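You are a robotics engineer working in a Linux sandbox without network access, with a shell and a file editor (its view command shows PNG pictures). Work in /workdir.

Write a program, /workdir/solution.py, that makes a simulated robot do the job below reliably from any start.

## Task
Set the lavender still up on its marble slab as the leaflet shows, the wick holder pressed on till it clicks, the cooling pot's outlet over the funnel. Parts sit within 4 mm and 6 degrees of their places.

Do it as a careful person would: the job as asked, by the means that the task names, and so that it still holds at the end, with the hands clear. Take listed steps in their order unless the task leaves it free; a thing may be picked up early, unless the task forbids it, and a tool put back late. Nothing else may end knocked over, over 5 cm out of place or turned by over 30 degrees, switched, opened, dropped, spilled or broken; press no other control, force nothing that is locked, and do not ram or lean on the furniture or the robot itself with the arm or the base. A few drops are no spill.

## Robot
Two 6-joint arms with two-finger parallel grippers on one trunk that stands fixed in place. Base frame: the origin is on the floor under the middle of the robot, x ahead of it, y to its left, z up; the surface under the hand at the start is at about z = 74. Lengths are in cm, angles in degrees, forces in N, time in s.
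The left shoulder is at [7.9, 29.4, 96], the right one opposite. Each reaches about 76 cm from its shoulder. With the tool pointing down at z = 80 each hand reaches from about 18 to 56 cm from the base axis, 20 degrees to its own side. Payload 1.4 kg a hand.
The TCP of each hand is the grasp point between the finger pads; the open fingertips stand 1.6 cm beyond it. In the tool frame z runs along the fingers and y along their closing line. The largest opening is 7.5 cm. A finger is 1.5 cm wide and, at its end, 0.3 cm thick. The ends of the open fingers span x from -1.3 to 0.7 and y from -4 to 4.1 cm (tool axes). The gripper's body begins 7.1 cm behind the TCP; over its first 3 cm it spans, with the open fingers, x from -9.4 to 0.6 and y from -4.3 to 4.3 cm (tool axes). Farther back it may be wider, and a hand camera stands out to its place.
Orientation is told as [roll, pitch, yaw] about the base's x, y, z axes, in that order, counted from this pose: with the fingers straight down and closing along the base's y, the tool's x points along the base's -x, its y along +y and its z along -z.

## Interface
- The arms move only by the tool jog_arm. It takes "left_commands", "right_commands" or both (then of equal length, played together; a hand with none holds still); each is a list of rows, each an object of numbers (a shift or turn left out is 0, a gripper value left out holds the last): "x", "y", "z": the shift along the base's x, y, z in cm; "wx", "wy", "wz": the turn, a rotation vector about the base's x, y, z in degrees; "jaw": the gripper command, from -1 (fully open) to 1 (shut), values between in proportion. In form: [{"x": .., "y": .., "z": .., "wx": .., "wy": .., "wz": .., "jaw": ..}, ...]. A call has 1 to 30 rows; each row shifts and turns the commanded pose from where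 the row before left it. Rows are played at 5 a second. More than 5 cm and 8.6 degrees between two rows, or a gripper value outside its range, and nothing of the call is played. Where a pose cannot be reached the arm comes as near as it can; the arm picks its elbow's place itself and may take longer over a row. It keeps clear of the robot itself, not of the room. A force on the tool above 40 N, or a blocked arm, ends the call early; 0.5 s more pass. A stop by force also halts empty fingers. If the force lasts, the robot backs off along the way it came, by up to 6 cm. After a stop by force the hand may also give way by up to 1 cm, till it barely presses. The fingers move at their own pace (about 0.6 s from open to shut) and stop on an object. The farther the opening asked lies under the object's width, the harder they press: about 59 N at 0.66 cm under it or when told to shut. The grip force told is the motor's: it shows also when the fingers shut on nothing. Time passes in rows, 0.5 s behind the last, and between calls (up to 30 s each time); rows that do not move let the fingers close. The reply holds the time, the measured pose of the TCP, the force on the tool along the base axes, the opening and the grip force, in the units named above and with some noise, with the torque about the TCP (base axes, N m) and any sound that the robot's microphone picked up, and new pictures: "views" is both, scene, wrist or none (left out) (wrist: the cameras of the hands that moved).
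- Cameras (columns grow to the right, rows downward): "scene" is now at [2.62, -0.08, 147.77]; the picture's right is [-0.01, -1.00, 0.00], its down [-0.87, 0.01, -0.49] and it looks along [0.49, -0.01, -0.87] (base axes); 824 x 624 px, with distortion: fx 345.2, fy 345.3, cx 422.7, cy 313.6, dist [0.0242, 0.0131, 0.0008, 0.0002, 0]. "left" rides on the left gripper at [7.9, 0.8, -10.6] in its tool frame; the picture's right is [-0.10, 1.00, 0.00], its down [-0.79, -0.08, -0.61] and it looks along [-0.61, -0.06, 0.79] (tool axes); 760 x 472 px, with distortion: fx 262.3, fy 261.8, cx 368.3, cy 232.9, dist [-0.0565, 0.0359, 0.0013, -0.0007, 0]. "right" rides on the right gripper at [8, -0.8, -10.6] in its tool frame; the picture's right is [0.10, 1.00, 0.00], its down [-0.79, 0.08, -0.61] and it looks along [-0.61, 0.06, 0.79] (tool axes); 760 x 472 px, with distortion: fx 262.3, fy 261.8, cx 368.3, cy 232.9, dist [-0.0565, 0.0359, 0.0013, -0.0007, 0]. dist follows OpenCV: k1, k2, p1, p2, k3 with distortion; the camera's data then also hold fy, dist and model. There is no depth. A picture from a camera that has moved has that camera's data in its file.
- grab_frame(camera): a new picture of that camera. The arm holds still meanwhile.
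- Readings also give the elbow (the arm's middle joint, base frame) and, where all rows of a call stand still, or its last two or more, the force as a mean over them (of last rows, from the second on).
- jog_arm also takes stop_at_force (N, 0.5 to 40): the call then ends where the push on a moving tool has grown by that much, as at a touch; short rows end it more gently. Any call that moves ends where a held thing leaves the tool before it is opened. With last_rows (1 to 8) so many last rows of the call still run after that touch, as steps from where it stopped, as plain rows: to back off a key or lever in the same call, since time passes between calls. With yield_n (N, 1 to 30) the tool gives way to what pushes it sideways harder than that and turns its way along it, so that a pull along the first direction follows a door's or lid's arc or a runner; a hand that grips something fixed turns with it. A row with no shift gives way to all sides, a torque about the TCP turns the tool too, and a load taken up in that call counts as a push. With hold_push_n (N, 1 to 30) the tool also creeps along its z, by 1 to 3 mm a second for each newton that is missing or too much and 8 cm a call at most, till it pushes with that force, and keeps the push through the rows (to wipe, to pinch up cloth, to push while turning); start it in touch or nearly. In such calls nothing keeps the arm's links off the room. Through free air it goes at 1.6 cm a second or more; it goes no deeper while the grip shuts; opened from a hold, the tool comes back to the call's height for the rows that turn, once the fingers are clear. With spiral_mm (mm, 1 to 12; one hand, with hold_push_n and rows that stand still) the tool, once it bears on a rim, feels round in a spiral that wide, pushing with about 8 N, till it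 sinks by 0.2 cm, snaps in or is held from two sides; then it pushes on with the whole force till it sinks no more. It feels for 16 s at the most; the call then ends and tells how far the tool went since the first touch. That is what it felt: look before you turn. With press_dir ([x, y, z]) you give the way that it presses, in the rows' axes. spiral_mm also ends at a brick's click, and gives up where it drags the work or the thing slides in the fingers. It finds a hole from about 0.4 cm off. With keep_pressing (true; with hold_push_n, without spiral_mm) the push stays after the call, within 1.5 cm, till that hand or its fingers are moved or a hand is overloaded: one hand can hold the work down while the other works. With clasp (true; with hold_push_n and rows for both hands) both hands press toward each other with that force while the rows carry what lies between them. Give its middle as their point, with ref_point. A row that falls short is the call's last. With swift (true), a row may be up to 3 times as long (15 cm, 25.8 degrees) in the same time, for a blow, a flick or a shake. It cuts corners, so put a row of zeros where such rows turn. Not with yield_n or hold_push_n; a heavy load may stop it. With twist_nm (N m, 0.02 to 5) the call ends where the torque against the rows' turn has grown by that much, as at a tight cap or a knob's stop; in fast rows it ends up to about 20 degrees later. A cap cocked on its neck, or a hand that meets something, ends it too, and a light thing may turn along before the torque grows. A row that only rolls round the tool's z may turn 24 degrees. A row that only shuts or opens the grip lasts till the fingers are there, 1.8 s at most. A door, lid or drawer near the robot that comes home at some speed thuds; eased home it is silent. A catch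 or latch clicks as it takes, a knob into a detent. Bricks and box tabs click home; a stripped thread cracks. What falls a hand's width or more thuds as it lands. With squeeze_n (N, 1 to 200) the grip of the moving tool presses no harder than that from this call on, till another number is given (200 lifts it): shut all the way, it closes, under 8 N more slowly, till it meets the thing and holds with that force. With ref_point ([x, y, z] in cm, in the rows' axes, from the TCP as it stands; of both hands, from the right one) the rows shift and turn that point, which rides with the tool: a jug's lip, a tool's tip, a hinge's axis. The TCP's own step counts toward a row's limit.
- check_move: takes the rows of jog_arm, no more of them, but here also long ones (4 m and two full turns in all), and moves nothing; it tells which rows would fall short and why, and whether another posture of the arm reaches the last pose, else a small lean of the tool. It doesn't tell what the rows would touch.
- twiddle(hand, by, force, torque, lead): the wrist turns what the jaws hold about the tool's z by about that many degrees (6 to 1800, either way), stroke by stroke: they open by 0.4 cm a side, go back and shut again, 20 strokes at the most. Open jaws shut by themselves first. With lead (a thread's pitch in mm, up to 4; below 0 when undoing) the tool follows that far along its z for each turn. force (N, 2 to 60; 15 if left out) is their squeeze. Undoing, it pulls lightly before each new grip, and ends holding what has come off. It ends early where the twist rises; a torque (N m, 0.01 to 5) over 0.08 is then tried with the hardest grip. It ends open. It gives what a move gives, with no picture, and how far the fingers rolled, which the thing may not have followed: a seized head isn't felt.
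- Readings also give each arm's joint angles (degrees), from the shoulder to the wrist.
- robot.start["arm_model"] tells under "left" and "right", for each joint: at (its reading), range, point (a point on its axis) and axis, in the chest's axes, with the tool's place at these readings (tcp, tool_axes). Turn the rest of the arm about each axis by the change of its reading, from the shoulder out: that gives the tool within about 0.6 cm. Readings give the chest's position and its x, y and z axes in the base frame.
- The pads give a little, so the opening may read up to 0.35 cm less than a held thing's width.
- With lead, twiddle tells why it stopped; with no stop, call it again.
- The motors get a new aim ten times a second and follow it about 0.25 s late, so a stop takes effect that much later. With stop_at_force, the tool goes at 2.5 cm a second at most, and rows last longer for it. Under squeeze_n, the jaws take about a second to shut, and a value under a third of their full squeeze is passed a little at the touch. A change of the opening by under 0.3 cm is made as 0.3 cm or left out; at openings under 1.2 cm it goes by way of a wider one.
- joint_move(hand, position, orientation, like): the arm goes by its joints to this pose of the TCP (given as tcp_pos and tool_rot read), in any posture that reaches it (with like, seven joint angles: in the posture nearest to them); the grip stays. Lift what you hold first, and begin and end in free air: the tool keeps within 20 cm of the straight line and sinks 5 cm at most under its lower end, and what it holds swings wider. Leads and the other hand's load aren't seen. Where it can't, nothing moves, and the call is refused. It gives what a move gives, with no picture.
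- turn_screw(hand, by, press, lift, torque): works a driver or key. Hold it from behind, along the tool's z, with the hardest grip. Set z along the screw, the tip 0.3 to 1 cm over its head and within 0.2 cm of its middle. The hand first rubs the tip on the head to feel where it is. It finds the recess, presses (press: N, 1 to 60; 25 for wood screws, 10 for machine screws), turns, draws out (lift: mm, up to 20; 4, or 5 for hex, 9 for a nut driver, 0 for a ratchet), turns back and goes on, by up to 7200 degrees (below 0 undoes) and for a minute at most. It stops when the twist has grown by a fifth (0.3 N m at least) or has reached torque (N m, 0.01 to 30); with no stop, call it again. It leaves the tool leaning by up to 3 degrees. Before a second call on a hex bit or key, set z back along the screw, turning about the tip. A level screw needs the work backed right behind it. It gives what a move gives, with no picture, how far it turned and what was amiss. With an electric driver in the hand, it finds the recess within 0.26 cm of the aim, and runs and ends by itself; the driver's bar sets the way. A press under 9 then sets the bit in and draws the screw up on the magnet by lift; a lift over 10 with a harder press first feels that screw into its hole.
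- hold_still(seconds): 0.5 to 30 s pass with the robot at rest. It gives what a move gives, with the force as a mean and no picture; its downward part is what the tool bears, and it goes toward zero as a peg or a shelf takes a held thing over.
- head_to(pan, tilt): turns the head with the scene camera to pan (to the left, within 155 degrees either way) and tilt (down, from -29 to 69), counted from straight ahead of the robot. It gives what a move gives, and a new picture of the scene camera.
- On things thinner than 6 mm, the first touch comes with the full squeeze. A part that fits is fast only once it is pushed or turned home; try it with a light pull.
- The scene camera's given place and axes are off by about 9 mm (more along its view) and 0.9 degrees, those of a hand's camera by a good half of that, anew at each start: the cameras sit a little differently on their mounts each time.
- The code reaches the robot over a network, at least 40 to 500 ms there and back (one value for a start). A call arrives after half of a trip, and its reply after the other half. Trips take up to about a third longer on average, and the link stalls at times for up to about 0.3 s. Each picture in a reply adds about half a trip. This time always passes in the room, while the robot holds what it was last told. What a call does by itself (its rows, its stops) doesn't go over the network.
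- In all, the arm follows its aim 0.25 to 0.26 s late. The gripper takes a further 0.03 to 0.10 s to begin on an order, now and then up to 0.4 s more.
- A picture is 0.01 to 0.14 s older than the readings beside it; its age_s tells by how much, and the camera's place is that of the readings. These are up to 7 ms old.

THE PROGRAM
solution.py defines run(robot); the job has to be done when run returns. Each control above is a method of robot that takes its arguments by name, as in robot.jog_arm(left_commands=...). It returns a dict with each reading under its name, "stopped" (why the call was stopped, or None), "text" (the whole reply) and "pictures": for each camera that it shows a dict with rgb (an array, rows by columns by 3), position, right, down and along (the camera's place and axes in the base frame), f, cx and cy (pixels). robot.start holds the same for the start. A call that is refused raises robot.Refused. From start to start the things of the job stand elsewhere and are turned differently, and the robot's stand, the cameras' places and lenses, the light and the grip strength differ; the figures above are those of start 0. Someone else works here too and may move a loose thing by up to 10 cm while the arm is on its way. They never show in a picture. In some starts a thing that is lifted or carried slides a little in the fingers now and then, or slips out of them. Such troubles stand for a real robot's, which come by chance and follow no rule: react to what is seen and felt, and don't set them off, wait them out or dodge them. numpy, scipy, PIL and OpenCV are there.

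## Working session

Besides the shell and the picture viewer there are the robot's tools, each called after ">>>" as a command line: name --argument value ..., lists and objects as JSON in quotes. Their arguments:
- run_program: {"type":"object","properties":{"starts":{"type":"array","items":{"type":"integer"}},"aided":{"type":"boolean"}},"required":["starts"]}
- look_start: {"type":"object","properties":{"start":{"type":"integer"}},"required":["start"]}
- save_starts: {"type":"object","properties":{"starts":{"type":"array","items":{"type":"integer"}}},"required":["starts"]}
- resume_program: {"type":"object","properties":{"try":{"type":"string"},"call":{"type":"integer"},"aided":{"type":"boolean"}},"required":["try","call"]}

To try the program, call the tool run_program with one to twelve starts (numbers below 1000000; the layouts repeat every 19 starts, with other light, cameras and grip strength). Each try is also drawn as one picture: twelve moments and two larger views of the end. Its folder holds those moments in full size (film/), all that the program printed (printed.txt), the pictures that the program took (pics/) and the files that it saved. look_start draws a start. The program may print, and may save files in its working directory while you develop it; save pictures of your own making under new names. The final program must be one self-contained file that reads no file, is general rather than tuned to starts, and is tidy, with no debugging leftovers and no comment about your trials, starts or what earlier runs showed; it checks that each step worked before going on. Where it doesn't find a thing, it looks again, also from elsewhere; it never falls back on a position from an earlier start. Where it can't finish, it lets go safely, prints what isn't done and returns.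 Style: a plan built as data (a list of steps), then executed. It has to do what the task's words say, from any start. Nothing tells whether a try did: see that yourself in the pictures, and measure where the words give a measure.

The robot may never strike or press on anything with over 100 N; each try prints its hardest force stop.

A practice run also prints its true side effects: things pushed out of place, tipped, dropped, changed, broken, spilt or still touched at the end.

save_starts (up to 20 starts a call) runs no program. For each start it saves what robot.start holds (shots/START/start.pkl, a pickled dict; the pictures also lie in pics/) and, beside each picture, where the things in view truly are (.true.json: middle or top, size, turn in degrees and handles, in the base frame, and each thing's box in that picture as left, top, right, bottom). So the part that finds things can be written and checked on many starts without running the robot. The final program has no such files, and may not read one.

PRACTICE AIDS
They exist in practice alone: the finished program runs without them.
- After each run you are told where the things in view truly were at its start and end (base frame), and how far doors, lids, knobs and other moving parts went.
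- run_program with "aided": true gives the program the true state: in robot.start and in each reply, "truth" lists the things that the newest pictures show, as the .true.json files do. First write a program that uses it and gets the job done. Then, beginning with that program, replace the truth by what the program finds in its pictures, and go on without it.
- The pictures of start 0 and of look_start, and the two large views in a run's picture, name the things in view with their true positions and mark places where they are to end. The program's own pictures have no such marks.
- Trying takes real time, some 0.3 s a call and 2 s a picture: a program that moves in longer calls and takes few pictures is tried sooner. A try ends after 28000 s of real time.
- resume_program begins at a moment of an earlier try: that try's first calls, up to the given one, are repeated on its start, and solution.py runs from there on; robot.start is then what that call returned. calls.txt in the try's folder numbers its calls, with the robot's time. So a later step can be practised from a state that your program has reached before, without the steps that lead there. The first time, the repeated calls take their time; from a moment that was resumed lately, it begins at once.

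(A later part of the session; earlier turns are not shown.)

```bash
cd /workdir; cat dev/src/80_job.py
```

```text
# ------------------------------------------------------------------------------------ the job

# Tool poses from which the left hand surveys its side of the table: x, y, z, azimuth, pitch.
VANTAGES = [(38, 26, 101, -20, 10), (49, 40, 97, 35, 30), (43, 6, 99, -55, 35), (33, 22, 95, 25, -10)]
# The spaces that the arms keep out of as long as the slab or the leaflet has not been seen.
UNSEEN = {"slab": Part("table", [Block("table", (26, -60, TABLE), (90, 60, TABLE + 13))]),
          "leaflet": Part("table", [Block("table", (60, -45, TABLE), (90, 45, TABLE + 30))])}
# How far from the middle of its seat a part is lowered, try after try.
SEEKING = 0.22 * np.array([(0, 0, 0), (0, 0, 0), (-1, 0, 0), (1, 0, 0), (0, 1, 0), (0, -1, 0)])
SHOVED = spreads((1.0, 1.0, 0), (0, 0, 3))
JOSTLED = spreads(0.2, 1)
SETTLED = spreads(0.3, (5, 5, 2))
UPSET = spreads((0.7, 0.7, 0.25), (5, 5, 0))
# The forces of one press after another, and how each swells and ebbs from row to row.
PRESSES = (19, 25, 31, 37, 42)
SWELL = np.r_[np.linspace(0.1, 1, 10), 1, 1, np.linspace(0.8, 0, 5)]
# How often a step is tried, and how often it may meet with the same trouble.
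ATTEMPTS, REPEATS = 18, 4


class Job:
    """Works through the plan with both arms, one at a time."""

    def __init__(self, robot, plan):
        self.robot, self.plan, self.scene, self.random = robot, plan, Scene(), np.random.default_rng(0)
        self.arms = {hand: Arm(robot, self.scene, hand) for hand in SIDES}
        self.done, self.doubtful, self.transfer = [], set(), None
        self.lost, self.losses, self.first_view, self.first_frames = {}, Counter(), None, {}

    # Moving about.

    def held(self, arm):
        return next((name for name in self.scene.things if self.scene.carriers[name] == arm.hand), None)

    def room(self, arm, opening):
        held = self.held(arm)
        load = apply(self.scene.frames[held], KIT[held].skin) if held else np.zeros((0, 3))
        things = self.scene.placed(held) + [(UNSEEN[name], np.eye(4)) for name in self.scene.missing if name in UNSEEN]
        return Room(self.scene, arm.hand, things, opening, load, self.arms[OTHER[arm.hand]].joints)

    def go(self, arm, posture, opening=None, look=False):
        """Takes an arm, with what it holds, to a posture along a free route."""
        if not self.held(arm):
            arm.catch_up()
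        route = self.room(arm, max(arm.opening, opening or 0)).route(arm.joints, posture, self.random)
        arm.travel(*route, opening=opening, look=look)

    def park(self, arm):
        if abs(arm.joints - PARKED[arm.hand]).max() > 4:
            self.go(arm, PARKED[arm.hand])

    # Looking.

    def is_gone(self, name, found):
        """Whether a thing that ought to be in plain view is not there."""
        return found and found.outline.share > 0.6 and found.quality < 0.15 and self.scene.presence(name, found) < 0.2

    def lose(self, name, touched=False):
        """Forgets where a part is. One that was touched, or was lost before, may have fallen."""
        scene = self.scene
        self.losses[name] += 1 + touched
        self.lost[name] = scene.frame(name)
        self.done = [step for step in self.done if step.part != name or step.clicks]
        for each in ("pipe", "pipe rest") if name in ("pipe", "pipe rest") else (name,):
            if each == name or not (scene.carriers[each] or each in self.built or is_fallen(scene.frame(each))):
                scene.lose(each)

    @property
    def built(self):
        return {name for step in self.done for name in (step.part, step.onto)}

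    def study(self, arm, name, mishap=None):
        """Learns from the picture that came with the arm's last move; returns the named part's fit."""
        camera = arm.hand + " camera"
        fits = self.scene.see(self.scene.view(camera, arm.reply["pictures"][arm.hand]), camera, name, mishap)
        for other in fits.keys() - self.built - {name, self.held(arm)}:
            if self.is_gone(other, fits[other]):
                self.lose(other)
        return fits.get(name)

    def sight(self, arm, name, mishap=None, touched=False):
        """Studies the last picture, and if need be a second one, which has to show the part unless that is hidden."""
        found = self.study(arm, name, mishap)
        if found and found.quality < 0.2:
            arm.look()
            found = self.study(arm, name, mishap)
        if found and found.quality < 0.2:
            self.lose(name, touched)
            raise Trouble(f"the {name} is not where it should be")

    def watch(self, arm, tilt=2.5):
        """Studies the last picture for how the held part lies in the fingers."""
        name, step = self.held(arm), self.transfer.step
        if not self.grips(arm):
            raise Trouble(f"the {name} has slipped out")
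        twists = bool(KIT[name].period)
        self.scene.doubt(name, self.scene.slip(name, 0.1, 0.035, 0.5, 0.3, 2 * twists))
        self.study(arm, name, self.scene.slip(name, 0.5, (0.2, 0.1, 0.2), 9, tilt, 9 * twists))
        if step.onto in self.scene.missing:
            raise Trouble(f"the {step.onto} has been moved")

    def search(self, camera, picture):
        """Looks all over a picture for the missing parts that stand on the table; returns the view."""
        scene, view = self.scene, self.scene.view(camera, picture)
        if scene.missing:
            known = {name: scene.frame(name) for name in scene.things}
            for name, frame in survey(view, scene.missing, known).items():
                scene.add(name, frame)
        scene.see(view, camera)
        return view

    def search_from_head(self):
        """Forgets the things that the head sees to be gone, and looks for all that are missing."""
        for arm in self.arms.values():
            self.park(arm)
        picture = self.robot.head_to(pan=0, tilt=57)["pictures"]["scene"]
        if "head" not in self.scene.frames:
            self.scene.put("head", View(picture).eye, spreads((0.7, 0.7, 0.9), 0.7))
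        view = self.scene.view("head", picture)
        for name in [*(step.part for step in reversed(PLAN)), "pipe rest", "slab"]:
            if name in self.scene.things and self.is_gone(name, self.scene.try_fit(view, "head", name, JOSTLED)):
                self.lose(name, touched=name in self.built)
        return self.search("head", picture)

    def peer(self, arm, tool):
        """The picture that an open hand takes at a pose; None if it has no room there."""
        self.park(self.arms[OTHER[arm.hand]])
        with suppress(Trouble):
            posture = arm.posture(tool)
            if self.room(arm, WIDEST).gaps(posture[None])[1].min() > TRAVEL_GAP:
                self.go(arm, posture, WIDEST, look=True)
                return arm.reply["pictures"][arm.hand]
        return None

    def tour(self):
        """Takes each hand to its vantages, and yields it with the pictures that it takes there."""
        for (hand, side), (x, y, z, azimuth, pitch) in product(SIDES.items(), VANTAGES):
            if picture := self.peer(self.arms[hand], pose((x, y * side, z), aim(float(azimuth * side), float(pitch)))):
                yield hand, picture

    def close_views(self, spot, distance):
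        """Yields views of a spot from the handiest places, each from a new side."""
        sights = []
        for hand, tool, sight in lookouts(self.scene, spot, distance):
            if all(sight @ other < 0.82 for other in sights) and (picture := self.peer(self.arms[hand], tool)):
                sights.append(sight)
                view = self.scene.view(hand + " camera", picture)
                self.scene.see(view, hand + " camera")
                yield view

    def leads(self, name, hunches, spots, overview):
        """Yields the places to look at for a lost part, each with how much is new there since the beginning.

        What is new, hidden from the head or near the part's last place comes first.
        """
        frames, things = {other: self.scene.frame(other) for other in self.scene.things}, self.scene.placed()
        moved = [(KIT[other], frame) for other, frame in frames.items()
                 if norm((frame - self.first_frames.get(other, 0))[:3, 3]) > 1.5]
        places = np.vstack([*(apply(hunch, KIT[name].mark) for hunch in hunches), onto_tops(spots, things)])
        new = novelty(overview, self.first_view, name, places, moved)
        promise = new + 0.2 * hiding_places(overview, places, things) - 0.008 * norm((places - places[0])[:, :2])
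        promise[:len(hunches)] += 0.25
        for _ in range(LEADS):
            best = promise.argmax()
            yield places[best], new[best]
            apart = norm(places - places[best])
            promise -= (apart < 4) + 0.3 * (apart < 7)

    def track_down(self, name, last, overview):
        """Looks closely at one place after another, till it is plain where and how a lost part rests.

        The more often it was lost, the plainer that has to be before the other places are left out.
        """
        scene, hunches, finds = self.scene, [last, self.scene.frame(name)], []
        scene.lose(name)
        spots = inner_spots(overview, scene.placed())
        for place, new in self.leads(name, hunches, spots, overview):
            views = list(islice(self.close_views(place, 5.5 + 1.2 * KIT[name].radius), 2))
            score, frame = recognise(views, name, spots[norm((spots - place)[:, :2]) < 6.5], scene.placed(), hunches)
            finds.append((score + 0.25 * new, frame, views))
            if finds[-1][0] > RECOGNISED + 0.07 * self.losses[name]:
                break
        score, frame, views = max(finds, key=first)
        if score > RECOGNISED:
            if frame[2, 3] < TABLE + 0.4 and lean(frame) < 7:
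                scene.add(name, standing((*frame[:2, 3], TABLE), heading(frame[:3, 0])))
            else:
                scene.add(name, frame, spreads((0.6, 0.6, 0.2), 3))
            for view in views:
                if name in scene.unsure:
                    scene.check_yaw(view, name)

    def find(self, needed):
        """Looks for the missing parts with the head, and then for the lost and needed ones with the hands."""
        if set(self.scene.missing) - {"leaflet"}:
            overview = self.search_from_head()
            for name, last in list(self.lost.items()):
                if name not in (*LARGE, "leaflet") and (self.losses[name] > 1 or name in self.scene.missing):
                    self.track_down(name, last, overview)
                if name in self.scene.things or name not in needed:
                    del self.lost[name]
        pictures = self.tour()
        while needed.intersection(self.scene.missing) and (seen := next(pictures, None)):
            self.search(seen[0] + " camera", seen[1])
        for name in needed.intersection(self.scene.missing):
            self.lost.setdefault(name, standing((45, 0, TABLE)))
            raise Trouble(f"the {name} is nowhere to be seen")

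    def check_tip(self, name):
        """Looks at a part from up to three sides, till it is plain which way its tip points."""
        views = islice(self.close_views(apply(self.scene.frame(name), KIT[name].mark)[0], 14), 3)
        while KIT[name].tip and name in self.scene.unsure and next(views, None):
            pass

    def get_to_know(self):
        """Finds the parts, and the errors of each arm from how the table looks to its camera."""
        for arm in self.arms.values():
            self.scene.see_fingers(arm.hand, self.robot.start["pictures"][arm.hand])
        self.first_view = self.search_from_head()
        for hand, picture in self.tour():
            self.scene.see_fingers(hand, picture)
            self.search(hand + " camera", picture)
        self.first_frames = {name: self.scene.frame(name) for name in self.scene.things}

    # Taking and giving.

    def grips(self, arm):
        return arm.opening > self.transfer.grip.width / 2.5

    def take_hold(self, arm):
        """Lines the open hand up with the part by sight and grips it."""
        transfer, scene = self.transfer, self.scene
        name, grip = transfer.step.part, transfer.grip
        part, planned = KIT[name], scene.frame(name)

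        def tool(lift):
            return drawn_back(scene.frame(name) @ transfer.tool, lift, transfer.axial)

        scene.tried.append((arm.hand, tool(0)))
        self.park(self.arms[OTHER[arm.hand]])
        self.go(arm, arm.posture(tool(transfer.rise)), grip.opening, look=True)
        scene.doubt(name, SHOVED)
        self.sight(arm, name)
        cost = self.room(arm, grip.opening).awkwardness(tool(0)[None], (0, 1.5, transfer.rise), 0.1, transfer.axial)
        if np.isinf(cost).any() or norm(apply(scene.frame(name), part.skin) - apply(planned, part.skin)).max() > 1.2:
            raise Trouble(f"the {name} stands elsewhere than it seemed")
        arm.glide(tool(transfer.rise - 1), tool(0.7), look=True)
        self.sight(arm, name, SHOVED)
        arm.glide(tool(0), stride=0.5)
        arm.trim(tool(0), PAD, np.array([1, 1.2, 0.8, 3, 3, 3]), 0.17, tries=3)
        arm.set_opening(0, squeeze_n=grip.squeeze)
        if not (self.grips(arm) and -0.5 < arm.opening - grip.width < 0.35):
            self.lose(name, touched=True)
            raise Trouble(f"the fingers did not close on the {name} as they should")
        scene.gripped(name, arm.hand, grip)
        self.doubtful.discard(name)

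    def pick(self, arm):
        """Grips the part and lifts it."""
        self.take_hold(arm)
        name = self.held(arm)
        arm.bear(KIT[name].weight, apply(self.scene.frames[name], KIT[name].middle)[0], doubt=0.25)
        arm.glide(raised(arm.tool, 1.2), raised(arm.tool, self.transfer.rise), look=True)
        self.watch(arm, tilt=6)

    def slide(self, arm):
        """Grips the empty pipe rest by its post and slides it over the table; its way back is added to the plan."""
        self.take_hold(arm)
        if self.plan[-1].part != "pipe rest":
            self.plan = self.plan + [rest_moved(self.scene, np.zeros(3))]
        arm.glide(seat(self.scene, self.transfer.step) @ np.linalg.inv(self.scene.frames["pipe rest"]), stride=0.5)
        self.release(arm)
        self.sight(arm, "pipe rest", SHOVED)

    def carry(self, arm):
        """Takes the held part to above its seat; if it has shifted in the fingers on the way, plans anew."""
        step = self.transfer.step
        for _ in range(3):
            landing = Landing(arm, self.transfer)
            if np.isinf(landing.cost):
                raise Trouble(f"the {step.part} hangs so that it can't be put in its place")
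            planned = landing.tool(0)
            self.go(arm, arm.posture(landing.tool(step.approach)), look=True)
            self.watch(arm)
            if norm(motion_between(planned, landing.tool(0)) * (1, 1, 1, 15, 15, 15)) < 1.3:
                break
        return landing

    def lower(self, arm, landing, aside):
        """Lines the held part up just above its seat and lowers it; tells whether it went in."""
        step = landing.step
        arm.glide(landing.tool(step.approach - 0.7), landing.tool(step.depth + 0.6), look=True)
        arm.bear(arm.load, arm.load_point)
        self.watch(arm)
        landing.poise(aside)
        landing.sink()
        arm.look()
        self.watch(arm)
        return self.press(arm, landing) if step.clicks else landing.height < step.entered

    def press(self, arm, landing):
        """Presses the held part down and eases off again, harder each time, till it clicks."""
        resting, home, load = arm.joints, raised(arm.tool, -landing.height), arm.load
        for force in PRESSES:
            with suppress(Trouble):
                if not arm.clicked:
                    arm.push(resting, 3 + (force - 3) * SWELL, landing.foot)
        arm.bear(load)
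        arm.follow(np.array([arm.posture(home) if arm.clicked else resting] * 2))
        return arm.clicked

    def place(self, arm):
        """Puts the held part into its seat, lets it go and looks at it.

        Where it doesn't go in, what it is to stand on may sit askew; then that step is done over.
        """
        landing = self.carry(arm)
        onto = landing.step.onto
        below = next((step for step in self.done if step.part == onto), None)
        for aside in SEEKING:
            if self.lower(arm, landing, aside):
                self.release(arm)
                return self.sight(arm, landing.name, SETTLED, touched=True)
            arm.glide(raised(arm.tool, landing.step.approach - 0.7 - landing.height), look=True)
            found = self.study(arm, onto, UPSET) if below else None
            if found and self.is_gone(onto, found):
                self.lose(onto, touched=True)
            if below and not self.is_done(below):
                break
        if below:
            self.done.remove(below)
            self.doubtful.add(onto)
        raise Trouble(f"the {landing.name} does not go into its seat")

    def release(self, arm):
        """Lets the held part rest in its seat, opens and draws the hand up."""
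        step = self.transfer.step
        self.scene.seated(step, seat(self.scene, step))
        if arm.load > 0.5:
            arm.push(arm.joints, np.linspace(-arm.load, 0, 4)[1:], arm.load_point)
        arm.bear(0)
        arm.set_opening(self.transfer.grip.opening)
        arm.glide(drawn_back(arm.tool, self.transfer.rise, self.transfer.axial), look=True)

    # Mishaps.

    def lift(self, arm, height):
        """Lifts a hand by a height, or as far as it easily goes."""
        lifts = [raised(arm.tool, share * height) for share in (1, 0.7, 0.45, 0.25, 0.12)]
        for tool in islice((tool for tool in lifts if joint_room(self.scene.posture(arm.hand, tool)) > 2), 1):
            arm.glide(tool)

    def withdraw(self, arm):
        """Opens a hand and lifts it; what it held has to be looked for."""
        if self.held(arm):
            self.lose(self.held(arm), touched=True)
        arm.bear(0)
        arm.set_opening(max(arm.opening, self.transfer.grip.opening))
        self.lift(arm, 11)

    def set_down(self, arm):
        """Puts the held part on a free place, from where it can be gripped anew."""
        name = self.held(arm)
        stops = chain(*(islice(stopovers(self.scene, name, self.random, lying), 30) for lying in (False, True)))
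        landings = [Landing(arm, replace(self.transfer, step=stop)) for stop in stops]
        best = min(landings, key=lambda landing: landing.cost + 5 * bool(landing.step.lie), default=None)
        if not best or np.isinf(best.cost):
            return self.shed(arm)
        self.transfer = best.transfer
        self.place(arm)

    def shed(self, arm):
        """Lets the held part go just above a free place on the table, as upright as the arm can hold it there."""
        name, room = self.held(arm), self.room(arm, WIDEST)
        axes = aim(*np.meshgrid(np.arange(0, 360, 45.0), np.arange(-15, 55, 15.0))).reshape(-1, 3, 3)
        lowest = (np.vstack([room.load, FINGERTIP]) @ axes[:, 2].T).min(0)
        spots = self.random.uniform(*np.c_[MIDDLE, [TABLE + 0.6] * 2], (60, 1, 3))
        tools = pose(spots - np.outer(lowest, UP), axes).reshape(-1, 4, 4)
        held = tools @ self.scene.frames[name]
        middles = apply(held, KIT[name].middle)[:, 0]
        gaps = np.min([part.distance(local(frame, middles)) for part, frame in room.things], axis=0) - KIT[name].radius
        costs = room.awkwardness(tools, (0, 6)) + 0.1 * lean(held) + 2 * np.maximum(4 - gaps, 0)
        if np.isinf(costs.min()):
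            raise Trouble(f"there is no room for the {name}")
        tool = tools[costs.argmin()]
        self.go(arm, arm.posture(raised(tool, 6)))
        arm.glide(raised(tool, -0.3), stride=0.8)
        self.withdraw(arm)

    def recover(self):
        """Leaves the working hand empty and in free air."""
        arm = self.arms[self.transfer.hand]
        if self.held(arm) in (None, "pipe rest") or not self.grips(arm):
            self.withdraw(arm)
        elif self.transfer.step.clicks and arm.clicked:
            self.release(arm)
        else:
            self.lift(arm, 1.5)
            put_away = self.set_down if self.transfer.step in self.plan else self.shed
            put_away(arm)
        self.transfer = None

    def leave(self):
        """Puts down what is still held, slides the pipe rest back if it was moved, and takes the hands away."""
        ways_back = [step for step in self.to_do if step.part == "pipe rest"]
        for _ in range(4):
            with suppress(Trouble, ValueError, self.robot.Refused):
                if self.transfer:
                    self.recover()
                if ways_back:
                    self.advance(ways_back.pop())
                for arm in self.arms.values():
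                    self.park(arm)

    # The plan.

    def is_done(self, step):
        """Whether a part has clicked home or, for the others, sits upright in the middle of its seat."""
        if step.clicks:
            return any(arm.clicked for arm in self.arms.values())
        known = {step.part, step.onto} <= {"", *self.scene.things}
        if not known or self.scene.carriers[step.part] or step.part in self.doubtful:
            return False
        frame, goal, part = self.scene.frame(step.part), seat(self.scene, step), KIT[step.part]
        turn = wrapped(heading(frame[:3, 0]) - heading(goal[:3, 0]), part.period or 1)
        off = apply(frame, part.feet) - apply(goal, part.feet)
        if not step.onto:
            return norm(off).max() < 2 and abs(turn) < 12
        return norm(off[:, :2]).max() < 0.38 and abs(off[:, 2]).max() < 0.35 and max(lean(frame), abs(turn)) < 4.5

    @property
    def to_do(self):
        return [step for step in self.plan if step not in self.done]

    @property
    def movable(self):
        """The parts that still wait on the table, and the pipe rest when it is empty."""
        names = [step.part for step in self.to_do[1:] if step.part not in self.built]
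        names += ["pipe rest"] * ("pipe" in self.built and self.to_do[0].part != "pipe rest")
        frames = {name: self.scene.frame(name) for name in names if name in self.scene.things}
        return [name for name, frame in frames.items() if frame[2, 3] < TABLE + 0.3 and not is_fallen(frame)]

    def choose(self, step):
        """The next transfer for a step: of its part or, where that is hemmed in, of a neighbour."""
        transfer = next_transfer(self.scene, step, self.random)
        if not transfer or transfer.cost > BEARABLE:
            transfer = clearing(self.scene, step.part, self.movable, self.random) or transfer
        if not transfer:
            self.lose(step.part)
            raise Trouble(f"no arm can take the {step.part} to its place")
        return transfer

    def advance(self, step):
        """Takes the part of a step to its seat or a stopover, or makes room for that; notes when the step is done."""
        if not self.is_done(step):
            self.transfer = self.choose(step)
            arm = self.arms[self.transfer.hand]
            if self.transfer.step.part == "pipe rest":
                self.slide(arm)
            else:
                self.pick(arm)
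                self.place(arm)
            self.transfer = None
        if self.is_done(step):
            self.done.append(step)
            for arm in self.arms.values():
                arm.clicked = False

    def attempt(self, step):
        """Frees the hands, finds what a step needs and, unless an earlier step has come undone, works on it."""
        if self.transfer:
            self.recover()
        if not self.is_done(step):
            self.find({step.part, step.onto})
            self.check_tip(step.part)
        if step == self.to_do[0]:
            self.advance(step)

    def carry_out(self):
        """Does the steps in their order, and goes on to the next only when one is seen to be done."""
        attempts, troubles = Counter(), defaultdict(Counter)
        while self.to_do:
            step = self.to_do[0]
            attempts[step] += 1
            if attempts[step] > ATTEMPTS or max(troubles[step].values(), default=0) > REPEATS:
                raise Trouble(f"the {step.part} does not get to its place")
            try:
                self.attempt(step)
                if not self.to_do:
                    self.search_from_head()
            except (Trouble, ValueError) as trouble:
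                print(f"Trouble with the {step.part}: {trouble}.")
                troubles[step][str(trouble)] += 1


def run(robot):
    job = Job(robot, PLAN)
    try:
        job.get_to_know()
        job.carry_out()
    except (Trouble, ValueError, robot.Refused) as trouble:
        print(f"Stopped: {trouble}.")
        job.leave()
    undone = [f"{step.part} onto {step.onto or 'its place'}" for step in job.to_do]
    print("Not done: " + ", ".join(undone) + "." if undone else "The still is set up.")
```

```bash
cd /workdir; ls runs/045_start2005/pics | grep png | tail -62 | tr '\n' ' '; echo; cat dev/src/72_grips.py
```

```text
314_right.png 315_right.png 324_right.png 327_right.png 329_right.png 330_right.png 336_right.png 339_right.png 340_right.png 350_scene.png 352_right.png 354_right.png 358_right.png 361_right.png 363_right.png 365_right.png 367_right.png 377_scene.png 379_right.png 381_right.png 385_right.png 387_right.png 390_right.png 392_right.png 393_right.png 402_scene.png 404_right.png 406_right.png 408_right.png 411_scene.png 413_right.png 415_right.png 417_right.png 420_scene.png 422_right.png 424_right.png 426_right.png 429_scene.png 431_right.png 433_right.png 435_right.png 438_scene.png 440_right.png 442_right.png 444_right.png 448_right.png 450_right.png 453_right.png 455_right.png 457_right.png 459_right.png 461_right.png 465_right.png 467_right.png 470_right.png 472_right.png 474_right.png 476_right.png 479_right.png 483_right.png 484_right.png 489_right.png 


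# ---------------------------------------------------------------------------- grips and seats

# Costs of a transfer, and the saving for which a neighbour is moved first.
EASY, BEARABLE, WORTH_CLEARING = 3.2, 8.0, 2.5
# The corners of the middle of the table, where parts may be put down.
MIDDLE = np.array([(33, -35), (58, 35)])
# How far the empty pipe rest is slid when it is in the way.
SLIDE = 9.0


@dataclass
class Transfer:
    """One way to take a part to a seat: the hand, its grip, and the tool's pose in the part's frame."""
    cost: float
    step: Step
    hand: str = ""
    grip: Grip = None
    tool: np.ndarray = None

    @property
    def axial(self):
        """Whether the hand comes and goes along its fingers, as for a fallen part, rather than straight down and up."""
        return self.grip not in KIT[self.step.part].grips

    @property
    def rise(self):
        """How far the hand draws back from the part to be clear of it."""
        part = KIT[self.step.part]
        return max(min(part.radius + 1, 7) if self.axial else part.height - self.grip.tips + 2.2, 4.5)

    @property
    def lifts(self):
        """The heights above the seat at which the arm has to have room."""
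        return 0, 1.5, max(self.step.approach, self.rise)


def seat(scene, step):
    """The pose that a part has when it sits in its seat."""
    if not step.onto:
        return standing(step.seat, step.turn) @ KIT[step.part].resting(*step.lie)
    at = apply(scene.frame(step.onto), np.array(step.seat))[0]
    if step.also:
        span = (apply(scene.frame(step.also), KIT[step.also].height * UP)[0] - at) * LEVEL
        return standing(at + (span - unit(span) * KIT[step.part].feet[1, 0]) / 2, heading(span))
    base = scene.frame("pipe rest" if step.onto == "pipe rest" else "slab")
    return standing(at, heading(base[:3, 0]) + step.turn)


@cache
def strangeness(part, hand, grip):
    """A cost for each tool pose of a grip: if it is meagre, and if its camera would miss the part's tip."""
    cost = np.full(grip.tools.shape[:2], 2.0 * grip.meagre)
    for index in np.ndindex(cost.shape) if part.tip else ():
        eye, tip = grip.tools[index] @ MOUNTS[hand], np.array([part.tip], float)
        right, down, along = local(eye, tip)[0]
        in_view = abs(right) < 1.2 * along and -0.78 * along < down < 0.33 * along
        cost[index] += 1.5 * (not in_view or part.shapes[0].hides(tip, eye[:3, 3])[0])
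    return cost


def rest_moved(scene, way):
    """The step that slides the pipe rest along a way from where it is."""
    frame = scene.frame("pipe rest")
    x, y, _ = apply(frame, KIT["pipe rest"].mark)[0] + way
    return Step("pipe rest", "", (x, y, TABLE), 0.3, turn=heading(frame[:3, 0]))


def slides(scene):
    """Places to which the empty pipe rest can be slid without meeting anything or nearing an edge of the table."""
    skin = apply(scene.frame("pipe rest"), KIT["pipe rest"].skin)
    bounds = np.vstack([skin[:, :2], MIDDLE])
    for way in about(UP, np.arange(0, 360, 30.0)) @ (SLIDE, 0, 0):
        swept = np.vstack([skin + share * way for share in (0.25, 0.5, 0.75, 1)])
        gap = min(other.distance(local(frame, swept)).min() for other, frame in scene.placed("pipe rest"))
        if gap > 1.5 and abs(swept[:, :2] - swept[:, :2].clip(bounds.min(0), bounds.max(0))).max() < 0.5:
            yield rest_moved(scene, way)


def stopovers(scene, name, random, lying=False):
    """Places where a part can be put down, upright or on its side."""
    if name == "pipe rest":
        stops = []
    elif name == "pipe" and not lying:
        stops = [replace(PIPE_AT_REST, turn=turn) for turn in PIPE_TURNS if "pipe rest" in scene.things]
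    else:
        stops = [Step(name, "", (*random.uniform(*MIDDLE), TABLE), 0.3, turn=turn, lie=lie)
                 for turn in random.uniform(0, 360, 200) for lie in (KIT[name].lying if lying else [()])]
    for stop in stops:
        skin = apply(seat(scene, stop), KIT[name].skin)
        if all(other.distance(local(frame, skin)).min() > 2.5 for other, frame in scene.placed(name, stop.onto)):
            yield stop


class Choice:
    """Weighs the ways to move one part among other things. A place is a step; None is where the part is now."""

    def __init__(self, scene, name, others):
        self.scene, self.name, self.part, self.others = scene, name, KIT[name], others
        self.costs = cache(self.costs)

    def pose_at(self, place):
        return seat(self.scene, place) if place else self.scene.frame(self.name)

    def holds(self, place):
        return product(SIDES, self.part.fallen_grips if is_fallen(self.pose_at(place)) else self.part.grips)

    def costs(self, place, hand, grip, taking):
        """How awkward each tool pose of a grip is for taking the part from a place, or for putting it there.

        A part that has to be pressed home is best held from above.
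        """
        way, frame = Transfer(np.inf, place or Step(self.name, "", (), 0), hand, grip), self.pose_at(place)
        room, tools = Room(self.scene, hand, self.others + [(self.part, frame)], grip.opening), frame @ grip.tools
        if taking:
            return room.awkwardness(tools, (0, 1.5, way.rise), 0.3, way.axial) + strangeness(self.part, hand, grip)
        cost = room.awkwardness(tools, way.lifts, axial=way.axial) + place.clicks * 6 * ramp(180 - lean(tools), 36, 56)
        turns = range(0, len(AZIMUTHS), max(self.part.period // 5, 1))
        return np.min([np.roll(cost, turn, axis=1) for turn in turns], axis=0)

    @property
    def effort(self):
        """How awkward it is at best to take the part."""
        return min(self.costs(None, hand, grip, True).min() for hand, grip in self.holds(None))

    def easiest(self, start, goal):
        ways = []
        for hand, grip in self.holds(start):
            cost = self.costs(start, hand, grip, True)
            if np.isfinite(cost).any():
                cost = cost + self.costs(goal, hand, grip, False)
            ways.append(Transfer(cost.min(), goal, hand, grip, grip.tools.reshape(-1, 4, 4)[cost.argmin()]))
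        return min(ways, key=lambda way: way.cost)


def next_transfer(scene, step, random):
    """The least awkward way to a part's seat where that is easy, else to the best stopover, else None.

    A fallen part that can't well be stood up is first laid down in a handier way.
    """
    choice = Choice(scene, step.part, scene.placed(step.part))
    best = choice.easiest(None, step)
    lowest, upright = best.cost, list(islice(stopovers(scene, step.part, random), 10))
    lying = islice(stopovers(scene, step.part, random, lying=True), 40 * is_fallen(scene.frame(step.part)))
    for stop in chain(upright, lying):
        if lowest < (BEARABLE if stop.lie else EASY):
            break
        leg, toll = choice.easiest(None, stop), 2.0 if stop.lie else 0.7
        if leg.cost + toll < lowest:
            onward = min(choice.easiest(stop, goal).cost for goal in [step] + upright * bool(stop.lie))
            if max(leg.cost, onward) + toll < lowest:
                best, lowest = leg, max(leg.cost, onward) + toll
    return best if np.isfinite(lowest) else None


def clearing(scene, name, movable, random):
    """The transfer of one of the movable things that makes a part much easier to take, else None."""
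    spot = apply(scene.frame(name), KIT[name].middle)
    near = sorted(movable, key=lambda other: KIT[other].distance(local(scene.frame(other), spot))[0])[:3]

    def effort(*gone, moved=()):
        others = scene.placed(name, *gone) + [(KIT[stop.part], seat(scene, stop)) for stop in moved]
        return Choice(scene, name, others).effort

    enough = effort() - WORTH_CLEARING
    if effort(*near) < enough:
        for other in [other for other in near if effort(other) < enough] or near:
            choice = Choice(scene, other, scene.placed(other))
            stops = slides(scene) if other == "pipe rest" else stopovers(scene, other, random)
            ways = [choice.easiest(None, stop) for stop in islice(stops, 12)]
            ways = [(effort(*near, moved=[way.step]), way) for way in ways if way.cost < BEARABLE]
            if ways := [(left + way.cost / 3, way) for left, way in ways if left < enough]:
                return min(ways, key=first)[1]
    return None


def lookouts(scene, spot, distance):
    """Hands and tool poses from which to look at a spot, the handiest first, with the ways to their cameras."""
    axes = aim(*np.meshgrid(np.arange(0, 360, 30.0), (0.0, 20.0, 40.0))).reshape(-1, 3, 3)
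    ways, things = [], scene.placed()
    for hand, (farther, toll) in product(SIDES, ((0, 0), (6, 2), (14, 4))):
        tools = pose(spot - (distance + farther) * axes[..., 2], axes)
        for cost, tool in zip(Room(scene, hand, things, WIDEST).awkwardness(tools, (0,)), tools):
            eye = (tool @ MOUNTS[hand])[:3, 3]
            if np.isfinite(cost):
                hidden = any(part.hides(local(frame, spot[None]), local(frame, eye))[0] for part, frame in things)
                ways.append((cost + toll + 8 * hidden, hand, tool, unit(eye - spot)))
    return [way[1:] for way in sorted(ways, key=first)]


class Landing:
    """The way of a held part down into a seat, at the yaw that suits the arm best as the part now hangs."""

    def __init__(self, arm, transfer):
        self.arm, self.scene, self.transfer, self.step = arm, arm.scene, transfer, transfer.step
        self.name, self.part = self.step.part, KIT[self.step.part]
        turns = standing((0, 0, 0), np.arange(0, 360.0, self.part.period or 5))
        tools = seat(self.scene, self.step) @ turns @ np.linalg.inv(self.scene.frames[self.name])
        room = Room(self.scene, arm.hand, self.scene.placed(self.name), transfer.grip.opening)
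        costs = room.awkwardness(tools, transfer.lifts, 0.3, transfer.axial)
        self.cost, self.turn, self.aside = costs.min(), turns[costs.argmin()], np.zeros(3)

    @property
    def goal(self):
        goal = seat(self.scene, self.step) @ self.turn
        if self.step.plumb:
            off = (apply(self.scene.frame("slab"), np.array(self.step.plumb))[0] - goal[:3, 3]) * LEVEL
            goal = pose(unit(off) * min(norm(off), 0.1)) @ goal
        return pose(self.aside) @ goal

    @property
    def height(self):
        """How far the part's highest foot is above its seat."""
        return (apply(self.scene.frame(self.name), self.part.feet) - apply(self.goal, self.part.feet))[:, 2].max()

    @property
    def foot(self):
        """The middle of the part's feet in the tool frame."""
        return apply(self.scene.frames[self.name], self.part.feet).mean(0)

    def tool(self, lift):
        return raised(self.goal, lift) @ np.linalg.inv(self.scene.frames[self.name])

    def trim(self, tool, upright, tolerance, tries):
        levers = np.array([3, 3, 3 if self.part.period else 0.5]) + np.ptp(self.part.feet[:, 0]) / 3
        self.arm.trim(tool, self.foot, np.r_[1, 1, upright, levers], tolerance, tries)

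    def poise(self, aside):
        """Holds the part just over the rim, so that the shoulder alone, the steadiest joint, takes it in.

        It aims a little short, because the soft wrist lets a part that meets something slide outward.
        """
        arm = self.arm
        slopes = arm.linkage.jacobian(arm.joints, apply(arm.tool, self.foot)[0])[:3]
        yielding = slopes @ (slopes[2] / STIFFNESS)
        self.aside = aside - 0.06 * unit(yielding) * LEVEL
        entering = arm.posture(self.tool(self.step.depth - 0.2))
        entering[1] += 0.5 / slopes[2, 1]
        self.trim(self.scene.tool(arm.hand, entering), 0.45, 0.11, 4)

    def sink(self):
        """Lowers the part, past the rim in short steps that can't force it, till it is home or stuck."""
        stuck = 0
        for _ in range(12):
            height = self.height
            if height < 0.2 or stuck == 2 or (stuck and self.step.snug and height < self.step.entered):
                break
            if height < max(self.step.depth - 0.55, 0.62):
                self.arm.glide(self.tool(max(height - 2.2, 0)), stride=0.5)
            else:
                self.trim(self.tool(height - 0.5 - 0.2 * stuck * (not self.step.snug)), 1, 0, 1)
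            stuck = stuck + 1 if self.height > height - (0.25 if self.step.snug else 0.12) else 0
```

```bash
cd /workdir; cat dev/src/60_control.py dev/src/20_arm.py; cat dev/sv.py; cat dev/logger.py
```

```text
# -------------------------------------------------------------------------------- arm control

# Degrees by which each joint trails its command, and how that grows with the N m that it bears.
FRICTION_LAG = np.array([0.365, 0.4, 0.6, 1.05, 1.01, 0.79])
LAG_PER_MOMENT = np.array([0, 0.135, 0.079, 0.13, 0, 0])
SAG_PER_MOMENT = np.array([0, -0.029, -0.04, -0.025, 0, 0])
STICTION = np.array([0.12, 0.06, 0.18, 0.1, 0.09, 0.06])
# The share of its last shortfall by which a joint falls short again when it goes on the same way.
PERSISTENCE = np.array([0.3, 0.55, 0.2, 0, 0, 0.2])
STIFFNESS = np.radians([80, 80, 80, 10, 10, 10])
JITTER = np.array([0.125, 0.096, 0.165, 0.112, 0.177, 0.104])
COMMAND_NOISE = spreads(0.07, 0.13)
ROW_KEYS = ("x", "y", "z", "wx", "wy", "wz")


class Arm:
    """Drives one arm to joint readings, leading each joint by the lag of its friction and its load."""

    def __init__(self, robot, scene, hand):
        self.robot, self.scene, self.hand, self.linkage = robot, scene, hand, LINKAGES[hand]
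        self.sense, self.short, self.lag, self.clicked = np.zeros(6), np.zeros(6), FRICTION_LAG, False
        self.read(robot.start)
        self.command = self.joints
        self.bear(0)

    @property
    def tool(self):
        return self.scene.frame(self.hand)

    def bear(self, load, point=PAD, doubt=0.0):
        """Sets the weight in N that hangs on a point of the tool; below 0, the tool presses down.

        While there is doubt about it, it is learned from how far the moves fall short.
        """
        self.load, self.load_point, self.load_variance = load, point, doubt ** 2

    def give(self, joints):
        """The degrees by which each joint has to be led for each newton of load."""
        point = apply(self.linkage.tool(joints), self.load_point)[0]
        return np.degrees(self.linkage.jacobian(joints, point)[2]) / 100 / STIFFNESS

    def read(self, reply):
        axes = Rotation.from_euler("xyz", reply[self.hand + "_tool_rot"], degrees=True).as_matrix()
        self.joints = self.linkage.solve(pose(reply[self.hand + "_tcp_pos"], axes @ POINTING_DOWN))
        self.reply, self.opening = reply, reply[self.hand + "_gripper_width"]
        self.clicked |= any(sound in str(reply.get("heard")) for sound in ("snap", "click"))
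        self.scene.moved(self.hand, self.joints, self.sense)
        self.scene.openings[self.hand] = self.opening

    def jog(self, rows, **options):
        self.read(self.robot.jog_arm(**{self.hand + "_commands": rows}, **options))
        if self.reply["stopped"]:
            self.command = self.joints
            raise Trouble(self.reply["stopped"])
        if "out of reach" in self.reply["text"]:
            reply = self.reply
            self.catch_up()
            self.reply = reply

    def catch_up(self):
        """Gives the last command anew: a row that falls short changes it, and so does a stop of either arm."""
        tool = self.linkage.tool(self.command)
        turn = Rotation.from_matrix(tool[:3, :3] @ POINTING_DOWN).as_euler("xyz", degrees=True)
        with suppress(self.robot.Refused):
            self.read(self.robot.joint_move(hand=self.hand, position=tool[:3, 3].tolist(), orientation=turn.tolist(),
                                            like=np.insert(self.command, 2, 0).tolist()))

    def look(self):
        self.jog([{"z": 0.0}], views="wrist")

    def set_opening(self, opening, **options):
        self.jog([{"jaw": jaw_for(opening)}], **options)

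    def lead(self, posture, moving=True):
        """The command that brings the joints to a posture."""
        moments, bent = self.linkage.weight_moments(posture), self.load * self.give(posture)
        lag = self.lag + LAG_PER_MOMENT * abs(moments - bent * STIFFNESS)
        lead = SAG_PER_MOMENT * moments + bent + self.sense * lag * np.where(moving, 1, 0.25)
        return np.clip(posture + lead, JOINT_LOW, JOINT_HIGH)

    def play(self, commands, opening=None, look=False):
        """Plays one row for each command, comes to rest and, if asked, takes a picture."""
        tools, rows = self.linkage.tool(np.array([self.command, *commands])), []
        for start, end in zip(tools, tools[1:]):
            motion = motion_between(start, end) * np.repeat([1, np.degrees(1)], 3)
            count = int(max(norm(motion[:3]) / 4.9, norm(motion[3:]) / 8.4)) + 1
            rows += [dict(zip(ROW_KEYS, map(float, motion / count))) for _ in range(count)]
        rows += [{"z": 0.0}] * (1 + look)
        if opening is not None:
            rows[0]["jaw"] = jaw_for(opening)
        self.command = commands[-1]
        for begin in range(0, len(rows), 30):
            self.jog(rows[begin:begin + 30], **({"views": "wrist"} if look and begin + 30 >= len(rows) else {}))

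    def push(self, posture, forces, point):
        """Presses straight down with a point of the tool, one force a row, on what it rests on in that posture."""
        commands = []
        for force in forces:
            self.bear(-force, point)
            commands.append(self.lead(posture))
        self.play(commands)

    def follow(self, postures, **options):
        """Goes through postures, one a row, and learns the load from how far the joints fall short."""
        moving = abs(postures - self.joints).max(0) > 0.04
        commands, last = [], self.joints
        for posture in postures:
            self.sense = np.clip(self.sense + (posture - last) / 0.05, -1, 1)
            commands.append(self.lead(posture, moving))
            last = posture
        self.play(commands, **options)
        self.short, give = np.clip((last - self.joints) * self.sense * moving, -0.25, 0.6), self.give(last)
        gain = self.load_variance * give * moving * (abs(self.sense) == 1) / (2 * JITTER) ** 2
        self.load += gain @ (last - self.joints) / (1 + gain @ give)
        self.load_variance /= 1 + gain @ give

    def travel(self, waypoints, speed, **options):
        """Goes through postures in free air, easing into and out of each, and learns the joints' lag.

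        It goes more slowly toward a stretched posture, in which the arm would swing on for long.
        """
        postures, speed = [], speed * np.interp(waypoints[-1][2], (30, 55), (0.55, 1))
        for start, end in zip(waypoints, waypoints[1:]):
            tools = self.linkage.tool(np.linspace(start, end, 9))
            turn = Rotation.from_matrix(tools[1:, :3, :3] @ tools[:-1, :3, :3].swapaxes(1, 2)).magnitude()
            steps = np.maximum(norm(np.diff(tools[:, :3, 3], axis=0)) / 4.4, np.degrees(turn) / 7.6)
            along = np.r_[0, np.cumsum(np.maximum(steps, abs(end - start).max() / 80) + 1e-9)] / speed
            strides = np.r_[0.5, np.ones(max(int(np.ceil(along[-1] - 1.4)), 0)), 0.65, 0.25]
            shares = np.interp(np.cumsum(strides) / strides.sum() * along[-1], along, np.linspace(0, 1, 9))
            postures += list(start + shares[:, None] * (end - start))
        self.follow(np.array(postures), **options)
        self.lag = self.lag + 0.12 * (abs(end - start) > 2) * np.clip((end - self.joints) * self.sense, -0.5, 0.5)

    def posture(self, tool):
        joints = self.scene.posture(self.hand, tool)
        if joint_room(joints) < 0:
            raise Trouble(f"out of the {self.hand} arm's reach")
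        return joints

    def glide(self, *tools, stride=1.3, **options):
        """Moves the tool along straight lines through poses, `stride` cm a row at most."""
        postures, start = [], self.linkage.tool(self.joints)
        for tool in tools:
            motion = motion_between(start, self.linkage.tool(self.posture(tool)))
            count = int(max(norm(motion[:3]) / stride, np.degrees(norm(motion[3:])) / 5)) + 1
            postures += [self.linkage.solve(nudged(start, motion * (k + 1) / count)) for k in range(count)]
            start = nudged(start, motion)
        postures.insert(-1, 0.7 * postures[-1] + 0.3 * ([self.joints] + postures)[-2])
        self.follow(np.array(postures), **options)

    def trim(self, tool, point, weights, tolerance, tries=4):
        """Brings a point that rides with the tool to its goal, moving as few joints as will do.

        Each joint that moves adds its own jitter. Returns the weighted error that is left.
        """
        for attempt in range(tries + 1):
            now = self.tool @ pose(point)
            error = motion_between(now, tool @ pose(point)) * weights
            if norm(error) < tolerance or attempt == tries:
                break
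            used = np.array(list(product((0, 1), repeat=6)))
            slopes = self.linkage.jacobian(self.joints, now[:3, 3]) * weights[:, None] * used[:, None]
            steps = np.linalg.pinv(slopes) @ error * used
            inverse = np.linalg.inv(self.linkage.jacobian(self.joints, self.tool[:3, 3]))
            noise = np.diag(JITTER ** 2) + inverse @ COMMAND_NOISE @ inverse.T
            risk = norm(error - np.einsum("nab,nb->na", slopes, steps)) ** 2 + (0.012 * norm(steps) ** 2) ** 2
            risk += np.einsum("nab,bc,nac->n", slopes, noise, slopes)
            if risk.argmin() == 0:
                break
            step = steps[risk.argmin()]
            step -= self.scene.errors[self.hand][BACKLASH] * (np.sign(step) - self.sense) * (step != 0)
            step += np.sign(step) * (STICTION + PERSISTENCE * self.short * (step * self.sense > 0))
            self.follow(self.joints + np.array([[0.6], [1]]) * step)
        return norm(error)


def jaw_for(opening):
    return float(np.clip(1 - 2 * opening / WIDEST, -1, 1))
# ---------------------------------------------------------------------------------- arm model

SIDES = {"left": 1, "right": -1}
JOINT_LOW = np.array([-143, -83, 25, -84, 8, -113])
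JOINT_HIGH = np.array([168, 113, 165, 84, 172, 113])
STRAIGHT_AHEAD = np.array([0, 0, 90, 0, 90, 0])
POINTING_DOWN = np.diag([-1.0, 1.0, -1.0])
# Each link that weighs on the joints: its number, its middle in the straight-ahead posture, and its newtons.
LINK_WEIGHTS = ((1, (2, 0, 13), 14), (2, (14, 0, 30), 10), (3, (32, 0, 35), 4.5), (4, (34, 0, 32), 4),
                (5, (42, 0, 31.5), 7))
WIDEST = 7.5
PAD = np.array([-0.2, 0, 0.9])
FINGERTIP = np.array([(0.7, 0, 1.85), (-0.55, 0, 1.85)])
MOUNTS = {"left": pose((7.95, 0.78, -10.59), rotation((-0.4964, -0.5471, 1.6018))),
          "right": pose((7.97, -0.76, -10.58), rotation((-0.5333, -0.4837, 1.4157)))}
# One finger's outline as its camera sees it: x, y outward from the pad, z in the tool frame.
FINGER = np.array([(-4.8, 0.02, -4.2), (-1.6, 0, 0.47), (-0.52, 0, 1.58), (0.48, 0, 1.56),
                   (0.57, 0.21, 1.49), (0.6, 0.68, -1.24), (0.58, 1.89, -4.07)])


def aim(azimuth, pitch):
    """Tool axes with a level closing line, leaning by pitch from straight down toward azimuth."""
    return about(UP, azimuth) @ about((0, -1, 0), pitch) @ POINTING_DOWN


def drawn_back(tools, distance, axial):
    """Tool poses drawn back along the fingers, or else straight up."""
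    return tools @ pose(-np.multiply.outer(distance, UP)) if axial else raised(tools, distance)


def finger_spheres():
    rows = []
    for z in (1.65, 1.05, 0.3, -0.5, -1.4, -2.4, -3.5, -4.7, -6.0):
        radius = np.interp(z, (-6.0, -4.1, -1.3, 1.5), (1.5, 1.05, 0.42, 0.17))
        front, back = 0.7 - radius, np.interp(z, (-6.5, 0.4, 1.6), (-8.3, -1.5, -0.4)) + radius
        count = int((front - back) / max(0.6, 1.5 * radius)) + 2
        rows += [(x, radius, z, radius) for x in np.linspace(front, back, count)]
    return np.array(rows)


class Linkage:
    """The nominal kinematics of one arm, and spheres that fill its links."""

    def __init__(self, hand):
        self.side = side = SIDES[hand]
        self.base = np.array([6, 30 * side, 96.0])
        self.pivots = self.base + [(0, 0, 0), (2, 0, 0), (2, 0, 26.4), (26.5, 0, 32.4), *[(33.9, 0, 32.4)] * 2]
        self.axes = np.array([(0, 0, -side), (0, 1, 0), (0, 1, 0), (0, 1, 0), (0, 0, side), (-side, 0, 0)], float)
        self.tip = pose(self.base + (50.53, 0, 28), np.array([[0, 0, 1], [0, 1, 0], [-1, 0, 0.0]]))
        self.limbs = [(1, [(2, 0, z, 5) for z in (8, 14, 20)] + [(2, 0, 26.4, 6.5)]),
                      (2, [(x, 0, 32.4, 4.2) for x in (4, 9, 14, 18, 22, 26.5)]),
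                      (3, [(33.9, 0, 39.4, 4.7), (30, 0, 36, 3)]),
                      (4, [(33.9, 0, 32.4, 4.0)])]
        camera = apply(MOUNTS[hand], np.array(list(product((-0.5, 0.5), (-0.5, 0.5), (-1.55, -0.55)))))
        stalk = np.linspace(camera.mean(0), (-2, 0, -13.5), 8)[1:]
        body = [(x, y, -8.4, 1.9) for x in (-1, -4.4, -7.8) for y in (-2.9, 0, 2.9)]
        self.hand = np.array(body + [(-4.4, 0, -11, 3.4), (-4.4, 0, -13.8, 3.4)]
                             + [(*point, 0.62) for point in np.vstack([camera, stalk])])
        self.finger = finger_spheres()
        self.limb_count = sum(len(rows) for _, rows in self.limbs)

    def frames(self, joints):
        """How each link has moved from the straight-ahead posture."""
        result, frame = [], np.eye(4)
        for pivot, axis, angle in zip(self.pivots, self.axes, np.moveaxis(joints - STRAIGHT_AHEAD, -1, 0)):
            turn = about(axis, angle)
            frame = frame @ pose(pivot - turn @ pivot, turn)
            result.append(frame)
        return result

    def tool(self, joints):
        return self.frames(joints)[-1] @ self.tip

    def jacobian(self, joints, point):
        """The motion of a point that rides with the tool, for each degree of each joint."""
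        frames = np.array(self.frames(joints))
        axes = np.einsum("jab,jb->ja", frames[:, :3, :3], self.axes)
        pivots = apply(frames, self.pivots[:, None])[:, 0]
        return np.radians(np.c_[np.cross(axes, point - pivots), axes].T)

    def weight_moments(self, joints):
        """The torque of the arm's own weight on each joint, in N m."""
        frames = self.frames(joints)
        return sum(-weight / 100 * np.degrees(self.jacobian(joints, apply(frames[k], self.base + at)[0])[2])
                   * (np.arange(6) <= k) for k, at, weight in LINK_WEIGHTS)

    def solve(self, tools):
        """The joint angles for tool poses; NaN where they are out of reach."""
        x, z = tools[..., :3, 0], tools[..., :3, 2]
        wrist = tools[..., :3, 3] - 16.63 * z - 4.4 * x - self.base
        azimuth = heading(wrist)
        axes = about(UP, -azimuth) @ tools[..., :3, :3]
        swing = np.degrees(np.arcsin(np.clip(axes[..., 1, 2], -1, 1)))
        dip = np.arctan2(-axes[..., 2, 2], axes[..., 0, 2])
        rest = about(UP, -swing) @ about((0, 1, 0), -np.degrees(dip)) @ axes
        roll = np.degrees(np.arctan2(rest[..., 1, 0], -rest[..., 2, 0]))
        out, up = norm(wrist[..., :2]) - 2 - 7.4 * np.cos(dip), wrist[..., 2] + 7.4 * np.sin(dip)
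        upper, lower = 26.4, np.hypot(24.5, 6)
        cosine = (out ** 2 + up ** 2 - upper ** 2 - lower ** 2) / (2 * upper * lower)
        bend = np.arccos(np.where(abs(cosine) <= 1, cosine, np.nan))
        shoulder = np.degrees(np.arctan2(out, up) - np.arctan2(lower * np.sin(bend), upper + lower * np.cos(bend)))
        elbow = np.degrees(bend + np.arctan2(6, 24.5))
        return np.stack([-self.side * azimuth, shoulder, elbow, np.degrees(dip) - shoulder - elbow + 90,
                         90 + self.side * swing, -self.side * roll], axis=-1)

    def spheres(self, joints, opening, load=np.zeros((0, 3))):
        """Centres and radii: first the fingers, then a load given in the tool frame, hand, arm."""
        frames = self.frames(joints)
        finger = self.finger + [0, opening / 2, 0, 0]
        riding = np.vstack([finger, finger * [1, -1, 1, 1], np.c_[load, np.zeros(len(load))], self.hand])
        groups = [(frames[-1] @ self.tip, riding)]
        groups += [(frames[link], np.array(rows) + np.r_[self.base, 0]) for link, rows in self.limbs]
        return (np.concatenate([apply(frame, rows[:, :3]) for frame, rows in groups], axis=-2),
                np.concatenate([rows[:, 3] for _, rows in groups]))


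def joint_room(joints):
    """Degrees left to the nearest joint limit; negative where a pose is out of reach."""
    return np.nan_to_num(np.minimum(joints - JOINT_LOW, JOINT_HIGH - joints).min(-1), nan=-1)


LINKAGES = {hand: Linkage(hand) for hand in SIDES}


from lg import *
def draw(e,names=None,crop=None,k=1.0):
    p=pic(e); v=View(p); F=e[8]; v.eye=F[e[3]]; im=(255*(p['rgb']/255)**.75).astype('uint8'); im=cv2.resize(im,None,fx=k,fy=k,interpolation=cv2.INTER_CUBIC)
    if e[3]!='head': h=e[3].split()[0]; v.mask_fingers(F[h],pickle.loads(e[5]).openings[h])
    for n in F:
        if n in KIT and (names is None or n in names):
            o=Outline(v,KIT[n],F[n],[(KIT[m],F[m]) for m in F if m in KIT and m!=n])
            if len(o.rows):
                for q in o.drawn(F[n])[0]: cv2.circle(im,tuple(int(x) for x in ((q+.5)*k-.5)*16),12,(0,255,0),-1,cv2.LINE_AA,4)
    if crop: im=im[int(crop[1]*k):int(crop[3]*k),int(crop[0]*k):int(crop[2]*k)]
    im=np.ascontiguousarray(im[::-1,::-1] if e[3]!='head' else im); cv2.putText(im,f'{e[1]} {e[2]}',(5,18),0,.55,(255,255,0),1); return im
if __name__=='__main__':
    ims=[]; C={}
    for a in sys.argv[1:]:
        run,ns=a.split(':'); E=load(run)
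        for n in ns.split(','):
            for e in E:
                if e[0]=='see' and e[1]==int(n.rstrip('wn')): ims.append(cv2.resize(draw(e,() if 'n' in n else None),(560,420),interpolation=cv2.INTER_AREA) if 'w' in n or e[3]=='head' else draw(e,() if 'n' in n else None,crop=(168,40,568,340),k=1.4))
    save('../pics/a.png',ims,3 if len(ims)>4 else 2)
"""dev wrapper: runs still.run and logs"""
import sys,os,time,pickle,copy,traceback,cv2,numpy as np
import still as S
from lay import NAMES
CAP=480
def run(robot,main=None,hook=None):
    t0=time.time(); fs=[open('log00.pkl','wb')]; st={'truth':{}, 'n':0,'step':'','pic':None}
    def put(*e):
        if fs[-1].tell()>30e6: fs.append(open(f'log{len(fs):02}.pkl','wb'))
        pickle.dump(e,fs[-1]); fs[-1].flush()
    def truth(r):
        T={NAMES[t['name']]:t for t in r.get('truth',None) or [] if t['name'] in NAMES}; st['truth']=T; return T
    class Spy:
        Refused=robot.Refused; start=robot.start
        def __getattr__(s,name):
            def call(**k):
                if st['n']>CAP: raise RuntimeError('call cap')
                r=hook(robot,name,k,stack(),st) if hook else getattr(robot,name)(**k); st['n']+=1; st['time']=r.get('time')
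                put('call',st['n'],st['step'],name,k,{a:b for a,b in r.items() if a not in('pictures','truth')},truth(r) if r.get('pictures') else None,time.time()-t0,sys._getframe(1).f_code.co_name,stack()); return r
            return call
    def stack(): return '/'.join(x.name for x in traceback.extract_stack() if x.filename.endswith('still.py') and x.name not in('run','jog','follow','play'))
    view,see,nt=S.Scene.view,S.Scene.see,S.next_transfer
    def view2(s,camera,picture): st['pic']=picture; return view(s,camera,picture)
    def see2(s,v,camera,main=None,mishap=None):
        before=pickle.dumps(s); fits=see(s,v,camera,main,mishap); doubts={main:mishap} if main else None; p=dict(st['pic']); p['rgb']=cv2.imencode('.png',p['rgb'])[1]
        put('see',st['n'],st['step'],camera,p,before,doubts,{n:(x.quality,x.surprise,x.outline.share) for n,x in fits.items()},{n:s.frame(n) for n in list(s.frames)+list(S.SIDES)},st['truth'],stack()); return fits
    def nt2(scene,step,*a,**k):
        st['step']=step.part; t=nt(scene,step,*a,**k); t and put('plan',st['n'],step.part,t); return t
    S.Scene.view,S.Scene.see,S.next_transfer=view2,see2,nt2
    fo=S.Arm.follow
    def fo2(a,postures,**k):
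        q0,l0,lag=a.joints,a.load,a.lag; fo(a,postures,**k); put('follow',st['n'],st['step'],dict(h=a.hand,q0=q0,goal=postures[-1],q=a.joints,cmd=a.command,sense=a.sense,load0=l0,load=a.load,give=a.give(a.joints),lag=lag,stack=stack()))
    S.Arm.follow=fo2
    def pr(*a): put('print',st['n'],st['step'],' '.join(map(str,a))); print(f'[{st["n"]}]',*a)
    S.print=pr
    try: main(Spy(),st,put) if main else S.run(Spy())
    except Exception: print(traceback.format_exc())
    print('calls',st['n'],'sim',st.get('time'),'real',round(time.time()-t0))
```

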